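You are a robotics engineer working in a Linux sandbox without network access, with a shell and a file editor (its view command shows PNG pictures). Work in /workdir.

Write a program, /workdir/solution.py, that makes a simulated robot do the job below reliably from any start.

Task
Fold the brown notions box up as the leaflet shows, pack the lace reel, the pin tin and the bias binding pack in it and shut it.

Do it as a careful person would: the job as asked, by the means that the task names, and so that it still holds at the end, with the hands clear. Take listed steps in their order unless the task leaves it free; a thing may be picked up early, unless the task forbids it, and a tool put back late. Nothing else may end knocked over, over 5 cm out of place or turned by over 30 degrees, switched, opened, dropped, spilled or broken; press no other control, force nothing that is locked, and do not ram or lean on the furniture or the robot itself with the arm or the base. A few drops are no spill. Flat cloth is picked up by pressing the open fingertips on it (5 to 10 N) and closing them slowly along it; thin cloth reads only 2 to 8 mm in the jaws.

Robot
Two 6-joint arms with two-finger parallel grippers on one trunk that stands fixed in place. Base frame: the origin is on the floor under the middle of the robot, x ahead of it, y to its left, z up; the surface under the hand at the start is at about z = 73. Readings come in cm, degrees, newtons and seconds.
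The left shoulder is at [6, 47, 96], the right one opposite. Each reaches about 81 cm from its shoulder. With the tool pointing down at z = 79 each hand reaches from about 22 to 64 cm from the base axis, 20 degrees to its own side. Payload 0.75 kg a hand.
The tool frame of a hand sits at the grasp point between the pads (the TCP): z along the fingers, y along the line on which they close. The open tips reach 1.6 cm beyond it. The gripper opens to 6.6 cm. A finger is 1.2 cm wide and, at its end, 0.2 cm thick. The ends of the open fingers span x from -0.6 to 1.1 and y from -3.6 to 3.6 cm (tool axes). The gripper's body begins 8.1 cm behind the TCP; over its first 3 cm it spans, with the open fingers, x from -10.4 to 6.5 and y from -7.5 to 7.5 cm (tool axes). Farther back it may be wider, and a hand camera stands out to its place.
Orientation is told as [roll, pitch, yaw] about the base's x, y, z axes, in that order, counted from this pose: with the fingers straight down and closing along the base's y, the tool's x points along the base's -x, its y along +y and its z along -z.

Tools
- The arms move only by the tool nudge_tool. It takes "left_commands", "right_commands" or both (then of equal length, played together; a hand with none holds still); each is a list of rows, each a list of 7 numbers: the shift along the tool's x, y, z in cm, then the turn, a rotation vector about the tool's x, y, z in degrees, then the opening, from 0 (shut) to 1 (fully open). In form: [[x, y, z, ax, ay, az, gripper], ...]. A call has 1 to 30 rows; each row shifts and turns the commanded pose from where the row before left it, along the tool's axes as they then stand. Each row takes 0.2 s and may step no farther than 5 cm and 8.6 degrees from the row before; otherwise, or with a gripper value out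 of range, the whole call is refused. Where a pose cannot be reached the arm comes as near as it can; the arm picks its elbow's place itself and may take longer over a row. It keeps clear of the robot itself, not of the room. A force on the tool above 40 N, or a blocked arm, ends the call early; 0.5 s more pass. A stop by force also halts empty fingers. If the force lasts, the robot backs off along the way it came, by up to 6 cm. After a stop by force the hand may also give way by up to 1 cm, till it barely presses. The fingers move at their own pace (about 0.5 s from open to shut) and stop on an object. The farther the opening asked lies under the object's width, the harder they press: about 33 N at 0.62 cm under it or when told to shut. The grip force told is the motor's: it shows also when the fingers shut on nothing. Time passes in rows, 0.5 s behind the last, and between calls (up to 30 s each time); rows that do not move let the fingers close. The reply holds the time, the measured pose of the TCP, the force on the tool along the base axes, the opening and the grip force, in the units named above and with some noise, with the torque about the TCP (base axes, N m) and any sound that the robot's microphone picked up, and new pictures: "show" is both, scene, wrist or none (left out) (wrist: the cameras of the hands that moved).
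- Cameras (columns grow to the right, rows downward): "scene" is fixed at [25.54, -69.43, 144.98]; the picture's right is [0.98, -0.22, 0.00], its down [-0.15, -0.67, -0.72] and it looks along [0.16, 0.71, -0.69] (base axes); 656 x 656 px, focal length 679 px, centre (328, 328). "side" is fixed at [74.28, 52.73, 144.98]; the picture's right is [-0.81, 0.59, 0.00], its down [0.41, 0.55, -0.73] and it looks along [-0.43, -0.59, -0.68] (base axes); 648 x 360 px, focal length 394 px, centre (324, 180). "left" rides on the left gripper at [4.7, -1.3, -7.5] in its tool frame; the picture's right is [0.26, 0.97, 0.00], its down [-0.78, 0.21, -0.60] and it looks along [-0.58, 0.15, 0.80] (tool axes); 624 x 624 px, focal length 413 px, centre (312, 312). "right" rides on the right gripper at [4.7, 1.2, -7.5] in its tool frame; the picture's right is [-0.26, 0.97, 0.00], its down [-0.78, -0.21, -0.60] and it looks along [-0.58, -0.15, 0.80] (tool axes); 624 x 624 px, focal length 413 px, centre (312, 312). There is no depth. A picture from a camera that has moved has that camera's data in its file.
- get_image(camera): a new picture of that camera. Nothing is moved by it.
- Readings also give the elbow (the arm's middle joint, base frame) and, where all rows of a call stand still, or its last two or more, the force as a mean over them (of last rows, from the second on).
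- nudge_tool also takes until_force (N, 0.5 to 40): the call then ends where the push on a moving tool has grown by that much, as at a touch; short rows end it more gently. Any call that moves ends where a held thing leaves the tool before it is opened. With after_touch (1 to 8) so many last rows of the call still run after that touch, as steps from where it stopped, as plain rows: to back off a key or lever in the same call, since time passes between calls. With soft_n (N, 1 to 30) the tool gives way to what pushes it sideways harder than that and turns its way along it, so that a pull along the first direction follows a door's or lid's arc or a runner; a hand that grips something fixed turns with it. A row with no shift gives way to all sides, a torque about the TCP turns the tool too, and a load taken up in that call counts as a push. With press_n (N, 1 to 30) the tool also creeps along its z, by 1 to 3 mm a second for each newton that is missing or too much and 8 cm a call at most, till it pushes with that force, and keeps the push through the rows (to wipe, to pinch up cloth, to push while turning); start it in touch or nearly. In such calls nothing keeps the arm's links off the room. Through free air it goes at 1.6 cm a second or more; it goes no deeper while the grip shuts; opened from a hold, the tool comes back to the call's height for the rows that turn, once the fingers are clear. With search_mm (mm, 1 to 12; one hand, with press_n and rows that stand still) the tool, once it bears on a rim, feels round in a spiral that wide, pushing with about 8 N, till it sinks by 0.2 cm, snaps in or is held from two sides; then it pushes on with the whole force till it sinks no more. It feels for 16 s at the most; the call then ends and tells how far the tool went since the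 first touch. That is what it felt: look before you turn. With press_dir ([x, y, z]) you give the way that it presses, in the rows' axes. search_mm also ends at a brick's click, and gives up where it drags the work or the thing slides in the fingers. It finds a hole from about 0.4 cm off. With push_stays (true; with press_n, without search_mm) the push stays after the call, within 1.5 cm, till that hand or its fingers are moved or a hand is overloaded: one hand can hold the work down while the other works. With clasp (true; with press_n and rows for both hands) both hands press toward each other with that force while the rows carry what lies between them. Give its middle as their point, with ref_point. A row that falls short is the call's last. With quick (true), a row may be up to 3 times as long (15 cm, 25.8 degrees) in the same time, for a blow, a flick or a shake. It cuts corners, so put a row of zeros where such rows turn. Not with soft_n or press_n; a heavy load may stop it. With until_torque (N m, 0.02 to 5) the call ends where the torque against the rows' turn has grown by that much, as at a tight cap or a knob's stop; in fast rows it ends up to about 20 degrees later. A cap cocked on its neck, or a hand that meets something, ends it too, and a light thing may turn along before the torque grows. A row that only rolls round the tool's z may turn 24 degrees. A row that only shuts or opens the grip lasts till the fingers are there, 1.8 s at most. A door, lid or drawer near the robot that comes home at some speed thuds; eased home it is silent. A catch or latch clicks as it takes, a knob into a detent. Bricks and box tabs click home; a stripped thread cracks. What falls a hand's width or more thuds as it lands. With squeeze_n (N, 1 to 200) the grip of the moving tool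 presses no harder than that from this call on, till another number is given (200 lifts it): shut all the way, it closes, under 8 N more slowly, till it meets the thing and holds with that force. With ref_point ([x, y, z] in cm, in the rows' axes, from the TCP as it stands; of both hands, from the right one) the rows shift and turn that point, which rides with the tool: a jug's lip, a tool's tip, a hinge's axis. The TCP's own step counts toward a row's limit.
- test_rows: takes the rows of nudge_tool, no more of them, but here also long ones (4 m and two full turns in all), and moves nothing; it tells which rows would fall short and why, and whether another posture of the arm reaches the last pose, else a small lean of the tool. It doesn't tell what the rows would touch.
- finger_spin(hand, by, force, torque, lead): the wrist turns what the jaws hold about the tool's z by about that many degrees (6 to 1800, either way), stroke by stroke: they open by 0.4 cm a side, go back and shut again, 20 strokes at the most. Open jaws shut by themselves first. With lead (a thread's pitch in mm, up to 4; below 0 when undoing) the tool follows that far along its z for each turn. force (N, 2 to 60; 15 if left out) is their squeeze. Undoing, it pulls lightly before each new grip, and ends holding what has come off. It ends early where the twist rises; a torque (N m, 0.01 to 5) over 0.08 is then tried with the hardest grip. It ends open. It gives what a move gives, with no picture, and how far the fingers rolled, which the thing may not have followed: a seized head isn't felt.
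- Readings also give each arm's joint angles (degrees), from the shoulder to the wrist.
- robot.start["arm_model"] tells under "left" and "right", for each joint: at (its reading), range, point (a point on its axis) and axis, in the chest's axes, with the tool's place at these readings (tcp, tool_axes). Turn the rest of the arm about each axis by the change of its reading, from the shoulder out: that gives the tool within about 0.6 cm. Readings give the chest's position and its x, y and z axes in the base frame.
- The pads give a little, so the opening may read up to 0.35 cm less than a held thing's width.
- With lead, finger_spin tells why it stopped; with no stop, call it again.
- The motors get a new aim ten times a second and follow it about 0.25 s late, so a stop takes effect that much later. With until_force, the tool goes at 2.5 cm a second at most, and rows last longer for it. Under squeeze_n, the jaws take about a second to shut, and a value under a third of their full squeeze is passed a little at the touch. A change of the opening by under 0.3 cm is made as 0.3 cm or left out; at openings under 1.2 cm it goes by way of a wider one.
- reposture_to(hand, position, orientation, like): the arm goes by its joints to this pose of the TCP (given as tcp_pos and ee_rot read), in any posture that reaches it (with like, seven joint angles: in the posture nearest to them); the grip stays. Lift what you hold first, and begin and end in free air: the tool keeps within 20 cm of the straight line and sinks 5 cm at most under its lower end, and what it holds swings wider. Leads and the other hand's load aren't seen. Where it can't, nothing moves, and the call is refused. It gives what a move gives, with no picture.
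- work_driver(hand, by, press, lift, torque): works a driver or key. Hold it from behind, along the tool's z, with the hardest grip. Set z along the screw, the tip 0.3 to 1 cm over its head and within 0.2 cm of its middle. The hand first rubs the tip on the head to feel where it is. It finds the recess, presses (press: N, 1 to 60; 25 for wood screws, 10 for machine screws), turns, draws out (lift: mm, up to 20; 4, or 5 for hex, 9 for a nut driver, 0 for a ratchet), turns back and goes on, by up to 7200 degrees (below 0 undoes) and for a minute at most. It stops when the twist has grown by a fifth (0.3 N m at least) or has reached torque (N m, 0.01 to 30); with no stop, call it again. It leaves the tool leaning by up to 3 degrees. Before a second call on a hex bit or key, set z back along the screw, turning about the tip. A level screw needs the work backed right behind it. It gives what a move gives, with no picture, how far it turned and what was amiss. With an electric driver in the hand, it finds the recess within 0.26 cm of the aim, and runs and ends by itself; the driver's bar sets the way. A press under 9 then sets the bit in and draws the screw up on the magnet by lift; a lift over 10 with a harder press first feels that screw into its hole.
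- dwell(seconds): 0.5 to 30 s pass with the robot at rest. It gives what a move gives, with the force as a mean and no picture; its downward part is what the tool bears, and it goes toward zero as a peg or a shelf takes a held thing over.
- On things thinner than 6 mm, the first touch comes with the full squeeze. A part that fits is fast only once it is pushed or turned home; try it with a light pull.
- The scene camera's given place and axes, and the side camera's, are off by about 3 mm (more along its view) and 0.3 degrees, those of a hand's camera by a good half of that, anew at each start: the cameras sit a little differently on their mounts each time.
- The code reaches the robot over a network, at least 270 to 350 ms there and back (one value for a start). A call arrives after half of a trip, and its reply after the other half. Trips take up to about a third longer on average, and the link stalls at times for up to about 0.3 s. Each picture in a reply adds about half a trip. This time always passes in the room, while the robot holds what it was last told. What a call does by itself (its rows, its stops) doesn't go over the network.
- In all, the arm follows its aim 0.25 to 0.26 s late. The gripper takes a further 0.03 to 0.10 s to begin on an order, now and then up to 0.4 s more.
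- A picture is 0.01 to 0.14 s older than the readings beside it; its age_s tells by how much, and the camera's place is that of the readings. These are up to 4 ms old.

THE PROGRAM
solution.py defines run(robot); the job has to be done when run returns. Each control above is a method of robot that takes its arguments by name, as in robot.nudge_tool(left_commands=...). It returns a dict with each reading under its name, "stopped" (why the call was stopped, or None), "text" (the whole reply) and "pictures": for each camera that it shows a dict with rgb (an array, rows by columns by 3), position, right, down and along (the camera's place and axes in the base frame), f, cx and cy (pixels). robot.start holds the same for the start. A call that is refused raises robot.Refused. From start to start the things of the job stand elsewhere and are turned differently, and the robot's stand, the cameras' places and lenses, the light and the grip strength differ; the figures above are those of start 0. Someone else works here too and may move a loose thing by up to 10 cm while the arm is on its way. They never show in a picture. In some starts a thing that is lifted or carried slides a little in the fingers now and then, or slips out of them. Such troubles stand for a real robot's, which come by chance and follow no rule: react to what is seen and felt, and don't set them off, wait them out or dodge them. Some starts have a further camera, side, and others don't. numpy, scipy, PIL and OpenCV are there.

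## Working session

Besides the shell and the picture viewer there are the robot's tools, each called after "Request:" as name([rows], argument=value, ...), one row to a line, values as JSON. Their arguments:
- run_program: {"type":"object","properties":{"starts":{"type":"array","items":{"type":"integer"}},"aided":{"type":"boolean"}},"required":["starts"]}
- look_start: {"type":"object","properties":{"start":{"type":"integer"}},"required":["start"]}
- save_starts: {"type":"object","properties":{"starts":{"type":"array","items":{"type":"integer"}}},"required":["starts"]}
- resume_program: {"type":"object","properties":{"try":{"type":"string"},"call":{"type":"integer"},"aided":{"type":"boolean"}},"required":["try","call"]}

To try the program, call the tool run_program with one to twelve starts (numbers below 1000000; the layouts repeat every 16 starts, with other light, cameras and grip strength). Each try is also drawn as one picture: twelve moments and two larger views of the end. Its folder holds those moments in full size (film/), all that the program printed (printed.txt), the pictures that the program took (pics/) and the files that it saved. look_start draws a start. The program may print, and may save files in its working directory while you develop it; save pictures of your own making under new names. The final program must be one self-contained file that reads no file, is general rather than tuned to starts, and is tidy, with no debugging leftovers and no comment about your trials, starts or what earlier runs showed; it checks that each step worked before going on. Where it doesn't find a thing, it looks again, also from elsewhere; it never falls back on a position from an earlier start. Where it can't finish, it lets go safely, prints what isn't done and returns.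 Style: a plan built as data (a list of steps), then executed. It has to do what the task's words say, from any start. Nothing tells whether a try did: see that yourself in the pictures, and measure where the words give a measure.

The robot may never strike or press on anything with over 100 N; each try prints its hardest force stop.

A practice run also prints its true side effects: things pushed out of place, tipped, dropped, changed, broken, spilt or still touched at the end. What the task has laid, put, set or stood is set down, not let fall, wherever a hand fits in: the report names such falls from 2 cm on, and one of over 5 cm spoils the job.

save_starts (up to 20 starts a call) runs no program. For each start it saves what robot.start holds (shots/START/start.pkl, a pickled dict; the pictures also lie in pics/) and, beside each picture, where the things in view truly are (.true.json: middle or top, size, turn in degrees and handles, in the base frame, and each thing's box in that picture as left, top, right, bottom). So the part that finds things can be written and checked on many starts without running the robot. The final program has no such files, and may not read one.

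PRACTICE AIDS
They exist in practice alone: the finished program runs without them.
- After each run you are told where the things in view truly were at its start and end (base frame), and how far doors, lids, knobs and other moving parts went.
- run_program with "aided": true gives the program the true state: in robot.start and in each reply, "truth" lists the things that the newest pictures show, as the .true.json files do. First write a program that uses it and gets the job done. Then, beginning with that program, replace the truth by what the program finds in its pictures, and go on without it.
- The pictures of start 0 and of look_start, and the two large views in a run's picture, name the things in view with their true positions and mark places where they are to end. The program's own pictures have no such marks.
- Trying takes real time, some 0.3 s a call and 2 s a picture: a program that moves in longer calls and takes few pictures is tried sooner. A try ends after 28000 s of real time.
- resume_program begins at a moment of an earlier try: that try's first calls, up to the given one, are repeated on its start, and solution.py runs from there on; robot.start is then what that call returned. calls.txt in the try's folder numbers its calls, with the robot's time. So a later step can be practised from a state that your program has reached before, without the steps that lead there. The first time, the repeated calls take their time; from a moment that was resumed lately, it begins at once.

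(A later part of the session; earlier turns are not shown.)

```bash
cd /workdir; ls; ls src dev tmp | head -150; wc -l src/*.py
```

```text
build.sh
dev
dev.sh
lib.py
lib0.py
mk.sh
pics
plot.py
runs
sheet.py
shots
solution.py
src
start0
tmp
dev:
an1.py
an2.py
an3.py
an4.py
back.py
base.py
bench.py
box.py
e1.py
e10.py
e11.py
e12.py
e13.py
e14.py
e15.py
e16.py
e17.py
e18.py
e19.py
e2.py
e20.py
e21.py
e22.py
e23.py
e24.py
e25.py
e26.py
e27.py
e28.py
e29.py
e3.py
e30.py
e31.py
e32.py
e33.py
e34.py
e35.py
e36.py
e37.py
e38.py
e39.py
e4.py
e40.py
e41.py
e42.py
e5.py
e6.py
e7.py
e8.py
e9.py
fit0.py
fitlib.py
h1.py
kin.py
ld.py
mot.py
ops.py
ov.py
r1.py
t1.py
t2.py

src:
00_head.py
10_arm.py
20_box.py
30_vision.py
35_calib.py
37_goods.py
50_job.py
60_goods.py
70_front.py
72_wall.py
90_plan.py
dev_log.py

tmp:
D.pkl
D2.pkl
a.png
a.py
extra.py
f.png
fits.pkl
leaf.png
m0.png
m1.png
m2.png
m3.png
med.npy
r.png
s.png
top.png
x.py
   79 src/00_head.py
  311 src/10_arm.py
  132 src/20_box.py
  303 src/30_vision.py
   64 src/35_calib.py
   88 src/37_goods.py
  172 src/50_job.py
  132 src/60_goods.py
  283 src/70_front.py
  114 src/72_wall.py
   70 src/90_plan.py
   69 src/dev_log.py
 1817 total
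```

```bash
cd /workdir; cat src/00_head.py src/10_arm.py
```

```text
"""Fold the notions box, pack the lace reel, the pin tin and the bias binding pack, and shut it.

The job is the list PLAN at the end of the file. Every step looks at the box with a hand camera,
acts, looks again to check the result, and is repeated if the check fails.

Units are cm, degrees and newtons. The box has its own frame: u across, v from the front wall
toward the lid, z up from the middle of the floor card. Points of a panel are given as they lie in
the flat blank.
"""
import itertools
from collections import namedtuple
from contextlib import suppress
from functools import cached_property, partial

import cv2
import numpy as np
from scipy.spatial import cKDTree
from scipy.spatial.transform import Rotation


class Trouble(Exception):
    """A step did not come out as it should."""


# ---------------------------------------------------------------------------------- geometry

X, Y, UP = np.eye(3)
TABLE = 73.0


def unit(vector):
    return np.asarray(vector, float) / np.linalg.norm(vector)


def cos(angle):
    return np.cos(np.radians(angle))


def sin(angle):
    return np.sin(np.radians(angle))


def atan(y, x):
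    return np.degrees(np.arctan2(y, x))


def wrap(angle):
    return (angle + 180) % 360 - 180


def turn(vector):
    """The rotation matrix of a rotation vector."""
    return cv2.Rodrigues(np.radians(np.asarray(vector, float)))[0]


def turn_of(matrix):
    """The rotation vector of a rotation matrix."""
    return Rotation.from_matrix(matrix).as_rotvec(degrees=True)


def heading(angle):
    return np.array([cos(angle), sin(angle), 0.0])


def grid(*axes):
    """All combinations of the given values, one to a row."""
    return np.stack(np.meshgrid(*axes, indexing="ij"), -1).reshape(-1, len(axes))


def span(half, step):
    """Values from -half to half, zero among them."""
    count = int(half / step)
    return np.arange(-count, count + 1) * step


def outside(corners, points):
    """How far points lie outside the convex hull of the corners, seen from above."""
    hull = cv2.convexHull(np.float32(corners)[:, :2])
    return -np.array([cv2.pointPolygonTest(hull, (float(point[0]), float(point[1])), True) for point in points])


# ---------------------------------------------------------------------------------- the arms

TIP = 1.6  # from the TCP to the fingertips
OPEN = 6.6
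TOOL = 19.97  # from the wrist to the TCP
UPPER_ARM = np.array([5.955, 0, 30])
FOREARM = 30.0
LOWEST = np.array([-175, -104, 20, -175, -105, -175])
HIGHEST = np.array([175, 70, 178, 175, 126, 175])
GIVE = np.array([0.87, 0.26, 0.2, 0.69, 0.33, 8.0])  # degrees that each joint yields to a N m
ERROR_SPREAD = np.r_[[1.5] * 6, [0.2] * 3]  # of the joints' zeros and of the camera's turn on its mount
FINGERS_DOWN = np.diag([-1.0, 1.0, -1.0])


class Aim(namedtuple("Aim", "position axes width load")):
    """A true pose for the tool, an opening, and the force and torque that the tool will meet there."""

    def shifted(self, shift):
        return self._replace(position=self.position + shift)

    def raised(self, height):
        return self.shifted(height * UP).free()

    def opened(self, width):
        return self._replace(width=width)

    def free(self):
        return self._replace(load=np.zeros(6))

    def against(self, force, point=None):
        lever = TIP * self.axes[:, 2] if point is None else point - self.position
        return self._replace(load=np.r_[force, np.cross(lever, force)])


def tool_axes(pointing, closing):
    pointing = unit(pointing)
    closing = unit(closing - pointing * (closing @ pointing))
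    return np.column_stack([np.cross(closing, pointing), closing, pointing])


def fingertip(point, axes, width=0.0, finger=0, corner=0.0, force=(0, 0, 0)):
    """The aim that brings one fingertip (finger -1 or 1), or the middle between both, to a point."""
    position = point - axes @ [corner, finger * width / 2, TIP]
    return Aim(position, axes, width, None).against(np.asarray(force, float), point)


def low_corner(axes, down=-UP):
    """Where along the tool's x a fingertip first touches a surface that lies in the given direction."""
    return 0.6 * np.clip(axes[:, 0] @ down / 0.05, -1, 1)


class Arm:
    """Kinematics and motion of one arm. Its joints are soft and their zeros are off, so every command
    is corrected for the calibrated zeros, for gravity, for friction and for the expected load."""

    def __init__(self, link, name, side):
        self.link, self.name, self.side = link, name, side
        model = link.readings["arm_model"][name]
        self.shoulder = np.round(link.readings["chest position"], 1) + model["point"][1]
        self.signs = np.array([-side, 1, 1, -side, 1, -side])
        self.errors, self.camera_shift = np.zeros(9), np.zeros(3)
        self.opening = min(self.width, OPEN)
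        self.steady = self.stale = False
        self.adopt()

    def reading(self, name):
        return self.link.readings[f"{self.name}_{name}"]

    @property
    def width(self):
        return self.reading("width")

    def read_pose(self):
        axes = Rotation.from_euler("xyz", self.reading("ee_rot"), degrees=True).as_matrix() @ FINGERS_DOWN
        return np.array(self.reading("tcp_pos")), axes

    def adopt(self):
        """Take the present pose as the target."""
        self.target, self.command = self.joints(), self.read_pose()
        self.friction, self.load, self.drifted = np.zeros(6), np.zeros(6), True

    def chain(self, joints):
        waist = turn(UP * joints[0])
        upper = waist @ turn(Y * joints[1])
        elbow = self.shoulder + upper @ UPPER_ARM
        fore = upper @ turn(Y * joints[2])
        wrist = elbow + FOREARM * fore[:, 2]
        rolled = fore @ turn(UP * joints[3])
        tool = rolled @ turn(Y * joints[4]) @ turn(UP * joints[5])
        pivots = np.array([self.shoulder, self.shoulder, elbow, elbow, wrist, wrist])
        axes = np.array([UP, waist[:, 1], waist[:, 1], fore[:, 2], rolled[:, 1], tool[:, 2]])
        return wrist + TOOL * tool[:, 2], tool, pivots, axes

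    def forward(self, joints):
        return self.chain(joints)[:2]

    def jacobian(self, joints):
        position, _, pivots, axes = self.chain(joints)
        return np.vstack([np.cross(axes, position - pivots).T, axes.T])

    def stretch(self, aim):
        return np.linalg.norm(aim.position - TOOL * aim.axes[:, 2] - self.shoulder)

    def inverse(self, position, axes, near=None):
        """True joint angles for a pose, or None where it is out of reach."""
        wrist = position - TOOL * axes[:, 2] - self.shoulder
        upper, offset = np.linalg.norm(UPPER_ARM), atan(UPPER_ARM[0], UPPER_ARM[2])
        bend = (wrist @ wrist - upper ** 2 - FOREARM ** 2) / (2 * upper * FOREARM)
        if abs(bend) > 1:
            return None
        bend = np.degrees(np.arccos(bend))
        waist = atan(wrist[1], wrist[0])
        lift = atan(np.hypot(*wrist[:2]), wrist[2]) - atan(FOREARM * sin(bend), upper + FOREARM * cos(bend)) - offset
        rest = (turn(UP * waist) @ turn(Y * (lift + bend + offset))).T @ axes
        joints = np.array([waist, lift, bend + offset, atan(rest[1, 2], rest[0, 2]),
                           atan(np.hypot(rest[0, 2], rest[1, 2]), rest[2, 2]), atan(rest[2, 1], -rest[2, 0])])
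        flipped = wrap(joints * [1, 1, 1, 1, -1, 1] + [0, 0, 0, 180, 0, 180])
        if near is not None and np.abs(flipped - near).sum() < np.abs(joints - near).sum():
            joints = flipped
        return joints if (joints > LOWEST + 1).all() and (joints < HIGHEST - 1).all() else None

    def reaches(self, aims, stretch=57.5):
        """Whether the arm can pass through these aims with some play left in every joint."""
        path = [self.inverse(aim.position, aim.axes) for aim in aims]
        if any(joints is None for joints in path) or max(map(self.stretch, aims)) > stretch:
            return False
        path = np.array(path)
        return bool((path[:, 3:] > [-120, 12, -170]).all() and (path[:, 3:] < [120, 120, 170]).all()
                    and (np.abs(np.diff(path, axis=0)) < 120).all())

    def joints(self):
        """The joint readings, sharpened by the finer reading of the tool's pose."""
        joints = np.array(self.reading("joint angles"), float)[[0, 1, 3, 4, 5, 6]] * self.signs
        position, axes = self.forward(joints)
        read_position, read_axes = self.read_pose()
        slope = np.vstack([self.jacobian(joints) * np.r_[[np.radians(2.5)] * 3, 1, 1, 1][:, None], np.eye(6)])
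        misfit = np.r_[2.5 * (read_position - position), turn_of(read_axes @ axes.T), np.zeros(6)]
        return joints + np.linalg.lstsq(slope, misfit, rcond=None)[0]

    def pose(self):
        """Where the tool truly is."""
        return Aim(*self.forward(self.joints() + self.errors[:6]), self.width, np.zeros(6))

    def aim(self):
        """Where the tool is meant to be."""
        return Aim(*self.forward(self.target + self.errors[:6]), self.opening, self.load)

    def solve(self, position, axes, near=None):
        joints = self.inverse(position, axes, None if near is None else near + self.errors[:6])
        if joints is None:
            raise Trouble(f"the {self.name} hand cannot reach {np.round(position)}")
        return joints - self.errors[:6]

    def ordered_pose(self):
        """The pose to command so that the arm comes to rest at its target."""
        _, tool, pivots, axes = self.chain(self.target)
        masses = ((0.8, (pivots[1] + pivots[2]) / 2), (0.7, (pivots[2] + pivots[4]) / 2),
                  (0.9, pivots[4] + 7 * tool[:, 2]))
        shoulder, elbow = (sum(np.cross(centre - pivots[joint], -0.0981 * mass * UP) @ axes[joint]
                               for mass, centre in masses[joint - 1:]) for joint in (1, 2))
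        sag = np.array([0, 0.145 * shoulder, 0.11 * elbow, 0, 0, 0])
        sticking = self.friction * [0.12, 0.35 + 0.055 * abs(shoulder), 0.3, 0.15, 0.2, 0.15]
        yielding = GIVE * (self.jacobian(self.target).T @ self.load) / 100
        return self.forward(self.target - sag + sticking - yielding)

    def advance(self, joints, opening, load):
        if not self.steady:
            self.friction = np.clip(self.friction + (joints - self.target) / 0.12, -1, 1)
        self.target, self.opening, self.load = joints, opening, load
        return (*self.ordered_pose(), opening)

    def row_to(self, position, axes, opening):
        """The row that takes the command to a pose, or as far toward it as a row may go."""
        old_position, old_axes = self.command
        shift, spin = old_axes.T @ (position - old_position), turn_of(old_axes.T @ axes)
        share = 1 / max(1, np.linalg.norm(shift) / 4.9, np.linalg.norm(spin) / 8.5)
        self.command = old_position + old_axes @ shift * share, old_axes @ turn(spin * share)
        return [*map(float, np.r_[shift, spin] * share), float(np.clip(opening / OPEN, 0, 1))]

    def rows_needed(self, aim, step, spin):
        start = self.aim()
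        return max(1, np.linalg.norm(aim.position - start.position) / step,
                   np.linalg.norm(turn_of(start.axes.T @ aim.axes)) / spin,
                   np.linalg.norm((aim.load - start.load)[:3]) / 5)

    def glide(self, aim, count):
        """Commands for a straight move to an aim."""
        start = self.aim()
        spin = turn_of(start.axes.T @ aim.axes)
        return [self.advance(self.solve(start.position + share * (aim.position - start.position),
                                        start.axes @ turn(share * spin), self.target),
                             aim.width, start.load + share * (aim.load - start.load))
                for share in np.arange(1, count + 1) / count]

    def go(self, *aims, **options):
        return self.link.move({self: aims}, **options)

    def press(self, force, *aims, way=-UP, push_stays=True, **options):
        """Go through the aims while the tool bears with a force."""
        direction = [float(x) for x in aims[len(aims) // 2].axes.T @ way]
        self.drifted = True
        return self.go(*aims, press_n=float(force), press_dir=direction, push_stays=push_stays, **options)

    def settle(self):
        """Set the command afresh, in free air, after it has crept or been reset."""
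        self.steady, self.load, self.friction = False, np.zeros(6), np.sign(self.target - self.joints())
        position, axes = self.ordered_pose()
        angles = Rotation.from_matrix(axes @ FINGERS_DOWN).as_euler("xyz", degrees=True)
        self.link.call("reposture_to", hand=self.name, position=position.tolist(), orientation=angles.tolist(),
                       like=np.insert(self.target * self.signs, 2, 0).tolist())
        self.command, self.drifted = (position, axes), False

    def rise(self, height):
        """Lift the fingertips straight up to a height."""
        aim = self.aim()
        self.steady = False
        lift = height - (aim.position + TIP * aim.axes[:, 2])[2]
        if lift > 0.3:
            self.go(aim.free(), self.within_reach(aim.raised(lift)), step=3)
        if self.drifted:
            self.settle()

    def within_reach(self, aim):
        """The aim, drawn in toward the shoulder as far as the arm needs."""
        inward = unit((self.shoulder - aim.position) * [1, 1, 0])
        while self.stretch(aim) > 59.3 and (self.shoulder - aim.position) @ inward > 10:
            aim = aim.shifted(0.5 * inward)
        return aim

    def travel(self, aim, height=82.0, **options):
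        """Rise, swing over by the joints with the fingertips above a height, and come down to the aim."""
        self.rise(height)
        above = self.within_reach(aim.raised(max(0, height - (aim.position + TIP * aim.axes[:, 2])[2])))
        start, goal = self.target, self.solve(above.position, above.axes)
        count = int(max(self.rows_needed(above, 4, 7), np.abs(goal - start).max() / 6)) + 1
        path = []
        for share in np.arange(1, count + 1) / count:
            position, axes = self.forward(start + share * (goal - start) + self.errors[:6])
            lack = max(0, height - (position + TIP * axes[:, 2])[2])
            path.append(self.within_reach(Aim(position + lack * UP, axes, aim.width, np.zeros(6))))
        if np.linalg.norm(above.position - aim.position) > 0.01:
            path.append(aim.free())
        self.go(*path, step=4.5, spin=8, **options)

    def picture(self):
        return View(self.link.call("get_image", camera=self.name)["pictures"][self.name], self)


class Link:
    """The robot with its two arms and its latest readings."""

    def __init__(self, robot):
        self.robot, self.readings, self.sounds = robot, dict(robot.start), ""
        self.arms = [Arm(self, "left", 1), Arm(self, "right", -1)]

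    def call(self, control, **arguments):
        try:
            reply = getattr(self.robot, control)(**arguments)
        except self.robot.Refused as refusal:
            for arm in self.arms:
                arm.drifted = True
            raise Trouble(f"{control} was refused: {refusal}") from refusal
        self.readings.update(reply)
        self.sounds += reply.get("heard") or ""
        return reply

    def fixed_views(self):
        names = [name for name in self.robot.start["pictures"] if name not in ("left", "right")]
        return [View(self.call("get_image", camera=name)["pictures"][name]) for name in names]

    def move(self, ways, step=2.5, spin=5.0, **options):
        """Take one or both arms through their aims, in step with each other."""
        commands = {arm: [] for arm in ways}
        try:
            for index in range(max(map(len, ways.values()))):
                aims = {arm: way[min(index, len(way) - 1)] for arm, way in ways.items()}
                count = int(np.ceil(max(arm.rows_needed(aim, step, spin) for arm, aim in aims.items()) - 1e-3))
                for arm, aim in aims.items():
                    commands[arm] += arm.glide(aim, count)
        except Trouble:
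            for arm in ways:
                arm.target, arm.load, arm.drifted = arm.joints(), np.zeros(6), True
            raise
        done, total = 0, len(next(iter(commands.values())))
        while done < total:
            self.restore([arm for arm in self.arms if arm not in ways])
            reply = self.call("nudge_tool", **options, **{
                f"{arm.name}_commands": [arm.row_to(*command) for command in planned[done:done + 30]]
                for arm, planned in commands.items()})
            stopped = reply["stopped"] or ""
            if stopped:
                for arm in self.arms:
                    arm.command, arm.drifted, arm.stale = arm.read_pose(), True, arm not in ways
            if "left the tool" in stopped:
                done += int(stopped.split("row ")[1].split()[0])
            elif stopped or "out of reach" in reply["text"]:
                for arm in ways:
                    arm.adopt()
                raise Trouble(stopped or "an arm fell short of its aim")
            else:
                done += 30

    def restore(self, arms):
        """A stop resets both commands; give an idle arm its own back, so that it goes on holding."""
        for arm in arms:
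            if arm.stale:
                arm.stale = False
                command = (*arm.ordered_pose(), arm.opening)
                self.call("nudge_tool", **{f"{arm.name}_commands": [arm.row_to(*command) for _ in range(2)]})
```

```bash
cd /workdir; cat src/20_box.py src/50_job.py
```

```text
# ---------------------------------------------------------------------------------- the box

SKIN = 0.15  # half the thickness of the card
TABS = 3.1, 6.4  # where the inner wall's tabs and the floor's slots begin and end, to either side

Panel = namedtuple("Panel", "parent hinge outward length outline")


def blank_panels():
    """The panels of the blank. Each outline runs anticlockwise and begins with the hinge."""
    middle = {
        "floor": (None, 0, 0, [(8.65, -6.9), (8.65, 6.9)]),
        "front wall": ("floor", -6.9, -1, [(8.74, -6.9), (8.74, -11.7)]),
        "wall top": ("front wall", -11.7, -1, [(8.37, -11.7), (8.37, -12.41)]),
        "inner wall": ("wall top", -12.41, -1, [(8.33, -12.41), (8.12, -17.0)]),
        "back wall": ("floor", 6.9, 1, [(8.65, 6.9), (8.65, 11.7)]),
        "lid": ("back wall", 11.7, 1, [(8.2, 11.7), (8.2, 24.5)]),
        "flap": ("lid", 24.5, 1, [(7.7, 24.5), (6.6, 28.45)]),
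    }
    paired = {
        "side": ("floor", (8.65, 0), (1, 0), 4.8, [(8.65, 6.57), (8.65, -6.57), (13.45, -6.57), (13.45, 6.57)]),
        "front ear": ("side", (8.65, -6.57), (0, -1), 6.0,
                      [(13.28, -6.57), (8.95, -6.57), (8.95, -12.55), (12.28, -12.55), (13.28, -10.5)]),
        "back ear": ("side", (8.65, 6.57), (0, 1), 5.4,
                     [(8.95, 6.57), (13.28, 6.57), (13.28, 10.1), (12.28, 12.0), (8.95, 12.0)]),
        "wing": ("lid", (8.2, 19.3), (1, 0), 4.0,
                 [(8.2, 23.7), (8.2, 12.1), (9.3, 12.5), (10.4, 13.4), (11.4, 14.8), (12.2, 16.5), (12.2, 22.2)]),
    }
    panels = {}
    for name, (parent, v, way, (near, far)) in middle.items():
        outline = np.array([(-near[0], near[1]), near, far, (-far[0], far[1])])
        if way < 0:
            outline = outline * [-1, 1]
        panels[name] = Panel(parent, v * Y, way * Y, abs(far[1] - near[1]), outline)
    for (name, (parent, hinge, outward, length, outline)), (word, way) in itertools.product(
            paired.items(), (("left", -1), ("right", 1))):
        outline = np.array(outline) * [way, 1]
        if way < 0:
            outline = np.roll(outline[::-1], 2, 0)
        panels[f"{word} {name}"] = Panel(parent if parent in middle else f"{word} {parent}",
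                                         np.array([way * hinge[0], hinge[1], 0]),
                                         np.array([way * outward[0], outward[1], 0]), length, outline)
    return panels


PANELS = blank_panels()
NAMES = list(PANELS)


class Box:
    """The place of the box (x, y, yaw) and the angle of each crease, 0 when flat."""

    def __init__(self, place, angles=None):
        self.place = np.array(place, float)
        self.angles = {name: 0.0 for name in PANELS} | (angles or {})
        self.frames = {}

    def __getitem__(self, name):
        return self.angles[name]

    def bent(self, angles):
        return Box(self.place, self.angles | angles)

    def moved(self, place):
        return Box(place, self.angles)

    def frame(self, name="floor"):
        """The rotation and shift that take points of the flat blank to where this panel has them."""
        if name not in self.frames:
            parent, hinge, outward, _, _ = PANELS[name]
            if parent is None:
                self.frames[name] = turn(UP * self.place[2]), np.array([*self.place[:2], TABLE + SKIN])
            else:
                axes, origin = self.frame(parent)
                fold = turn(np.array([outward[1], -outward[0], 0]) * self.angles[name])
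                self.frames[name] = axes @ fold, origin + axes @ (hinge - fold @ hinge)
        return self.frames[name]

    def point(self, name, u, v, z=0.0):
        axes, origin = self.frame(name)
        return origin + axes @ [u, v, z]

    def outside(self, name, distance, gap=0.0, along=0.0):
        """The point on a panel's outer face at a distance from its hinge, or a gap off that face."""
        _, hinge, outward, _, _ = PANELS[name]
        return self.point(name, *(hinge + distance * outward + along * np.cross(outward, UP) - (SKIN + gap) * UP))

    def normal(self, name):
        """The way that a panel moves when it is folded further."""
        return self.frame(name)[0][:, 2]

    def hinge(self, name):
        """The middle of a panel's hinge, and the way that the panel points when it is unfolded."""
        parent, hinge, outward, _, _ = PANELS[name]
        return self.point(parent, *hinge), self.frame(parent)[0] @ outward

    @property
    def across(self):
        return heading(self.place[2])

    @property
    def backward(self):
        return heading(self.place[2] + 90)

    def footprint(self):
        """The corners of all panels, seen from above."""
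        return np.array([self.point(name, *corner)[:2] for name in PANELS for corner in PANELS[name].outline])


def edge_samples(spacing=0.4):
    """Points along all edges of the card: the panel, the point, the edge's outward normal, and the panel
    whose crease runs there (the floor's number for a free edge)."""
    rows = []
    for number, (name, panel) in enumerate(PANELS.items()):
        for index, (start, end) in enumerate(zip(panel.outline, np.roll(panel.outline, -1, 0))):
            length, way = np.linalg.norm(end - start), unit(end - start)
            for distance in np.arange(0.3, length - 0.25, spacing):
                point, normal = np.r_[start + distance * way, 0], np.array([way[1], -way[0], 0])
                joined = [k for k, child in enumerate(PANELS.values())
                          if child.parent == name and child.outward @ normal > 0.99]
                crease = number if index == 0 and panel.parent else joined[0] if joined else 0
                if name == "inner wall" and normal[1] < -0.99 and TABS[0] < abs(point[0]) < TABS[1]:
                    point += 0.27 * normal
                rows.append((number, point, normal, crease))
    for way, u, (v, facing) in itertools.product((-1, 1), np.arange(*TABS, spacing), ((-6.0, -1), (-6.45, 1))):
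        rows.append((0, np.array([way * u, v, 0]), facing * Y, 0))
    return [np.array(column) for column in zip(*rows)]


EDGE_PANEL, EDGE_POINT, EDGE_NORMAL, EDGE_CREASE = edge_samples()


# ---------------------------------------------------------------------------------- looking

SIGHT = unit([-0.4, 0, 0.92])  # the clearest line of sight of a hand camera, in tool axes
EYE = np.array([4.7, 0, -7.5])

# roll of the tool, lean along the arm, lean across it, distance of the camera
CALIBRATION_VIEWS = [(0, 0, 0, 30), (75, 10, 0, 24), (40, -10, -15, 24), (0, 15, -28, 27),
                     (0, 25, 0, 29), (0, 12, 28, 27), (-75, 10, 0, 24), (-125, 20, 0, 27)]
SURVEY_SPOTS = [(46, 32), (60, 30), (36, 42), (54, 46), (36, 22), (62, 14)]


class Job:
    """What is known of the box and the goods, and which hand has which part."""

    def __init__(self, robot):
        self.link = Link(robot)
        self.arms = self.link.arms
        self.box = None
        self.calibrated = False
        self.goods = {}  # where each thing lies on the table
        self.packed = set()
        self.table = None  # the points of the table top with nothing on them but the box and the goods
        self.holding = {}  # the arms that hold the box, and how
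        self.clicks = 0

    @property
    def way(self):
        """1 if the lid lies toward the robot's left, else -1."""
        return 1 if self.box.backward[1] > 0 else -1

    @property
    def front(self):
        """The arm on the side of the front wall."""
        return self.arms[self.way > 0]

    @property
    def back(self):
        return self.arms[self.way < 0]

    def station(self, spot):
        """The place of a box that stands square to the robot, its floor at x and at y toward the lid."""
        return np.array([spot[0], self.way * spot[1], 90 - 90 * self.way])

    def on_table(self, points):
        return cKDTree(self.table).query(np.asarray(points)[:, :2])[0] < 0.75

    @property
    def front_station(self):
        """Where the blank is best worked on, as far as the table leaves room beyond its front end."""
        for y in (-14, -13, -12, -11):
            box = Box(self.station((37.4, y)))
            if self.on_table([box.point("floor", u, v) for u, v in grid(span(4, 1), range(-20, -14))]).mean() > 0.97:
                break
        return box.place


def bearing(arm, point):
    return atan(point[1] - arm.shoulder[1], point[0] - arm.shoulder[0])


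def leaning(direction, lean):
    """Tool axes with the fingers leaning in a direction and the jaws level."""
    return tool_axes(heading(direction) * sin(lean) - UP * cos(lean), heading(direction + 90))


def arm_axes(arm, point, lean=0.0, sideways=0.0, roll=0.0):
    """Tool axes that lean away from the shoulder, and sideways, on the way to a point."""
    direction = bearing(arm, point)
    return turn(heading(direction) * sideways * arm.side) @ leaning(direction, lean) @ turn(UP * roll * arm.side)


def looking_at(arm, point, axes, distance):
    """The aim from which the open hand's camera sees a point, or as near to it as the arm reaches."""
    aim = Aim(point - axes @ (EYE + distance * SIGHT), axes, OPEN, np.zeros(6))
    inward = unit((arm.shoulder - point) * [1, 1, 0])
    while arm.stretch(aim) > 57:
        aim = aim.shifted(inward)
    return aim


def least_lean(arm, plan, leans=range(0, 50, 5), stretch=56.5):
    """The first lean for which the arm reaches all the aims of a plan."""
    for lean in leans:
        if arm.reaches(plan(lean), stretch):
            return lean
    raise Trouble(f"the work is out of the {arm.name} hand's reach")


def rest(job, *arms, height=90):
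    for arm in arms or job.arms:
        job.holding.pop(arm, None)
        arm.travel(Aim(np.array([30, 33 * arm.side, 99.0]), FINGERS_DOWN, OPEN, np.zeros(6)), height)


def fits(box, views):
    gain, counted = box_agreement(box, views)
    return counted > 25 and gain > 0.55 * counted


def see(job, views, *names, swing=35):
    """Bring the place of the box, and the angles of the named creases, up to date."""
    def follow(box):
        box = search_place(box, views, box.place + grid(span(1.6, 0.4), span(1.6, 0.4), span(6, 1.5)), 0.3)
        for name in names * min(2, len(names)):
            expected = job.box[name]
            box = search_angle(box, views, name, max(-18 * ("ear" in name), expected - swing), min(expected + swing, 112))
        return fit_box(box, views, loose=names)

    box = follow(job.box)
    if not fits(box, views):
        wide = views + job.link.fixed_views()
        box = search_place(job.box, wide, job.box.place + grid(span(13, 1), span(13, 1), span(45, 5)), 0.9)
        box = follow(box)
    job.box = box
    return fits(box, views)


def look(job, arm, point, *names, axes=None, distance=21.0, height=82.0, swing=35):
    """Look at a point of the box, and from farther off if what is seen there does not fit."""
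    for farther, roll in ((0, 0), (8, 25), (12, -25)):
        tool = arm_axes(arm, point) if axes is None else axes
        arm.travel(looking_at(arm, point, tool @ turn(UP * roll), distance + farther), height)
        if see(job, [arm.picture()], *names, swing=swing):
            return
    raise Trouble("the box is not seen as expected")


def calibrate(job):
    """Find the blank, look at it from several sides with each hand, and learn the arms' errors."""
    rest(job)
    fixed = job.link.fixed_views()
    box, views = find_blank(fixed), []
    for arm in job.arms:
        spot = min((box.point("floor", 0, v) for v in (-6, 17)), key=lambda p: np.linalg.norm(p - arm.shoulder))
        spot[0] = min(spot[0], 44)
        for roll, lean, sideways, distance in CALIBRATION_VIEWS:
            aim = looking_at(arm, spot, arm_axes(arm, spot, lean, sideways, roll), distance)
            if arm.reaches([aim]):
                arm.travel(aim)
                views.append(arm.picture())
        rest(job, arm)
    job.box = fit_calibration(box, job.arms, views)
    job.calibrated = sum(fits(job.box, [view]) for view in views) >= len(views) - 1


def survey(job):
    """Look over the table until all goods that are not packed have been found, and note where it is bare."""
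    views, job.goods = [], {}
    for number, (x, y) in enumerate(SURVEY_SPOTS):
        for arm in job.arms:
            if arm not in job.holding:
                spot = np.array([x, y * arm.side, TABLE])
                arm.travel(looking_at(arm, spot, arm_axes(arm, spot), 34), 92)
                views.append(arm.picture())
        fresh = views[-len(job.arms):] + (job.link.fixed_views() if number == 1 else [])
        for name, view in itertools.product(GOODS, fresh):
            if name not in job.goods and name not in job.packed:
                place = spot_good(GOODS[name], view)
                if place is not None:
                    job.goods[name] = place
        views += fresh[len(job.arms):]
        if number and len(job.goods) + len(job.packed) == len(GOODS):
            break
    if job.table is None or not job.holding:
        points = grid(np.arange(20, 76.0), np.arange(-60, 61.0), [TABLE])
        free = bare_table(views, points) | (outside(job.box.footprint(), points) < 1.5) & (points[:, 0] > 29)
        for name, place in job.goods.items():
            free |= np.linalg.norm(points[:, :2] - place[:2], axis=1) < radius(GOODS[name]) + 2
        job.table = points[free, :2]
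    rest(job, *(arm for arm in job.arms if arm not in job.holding))
```

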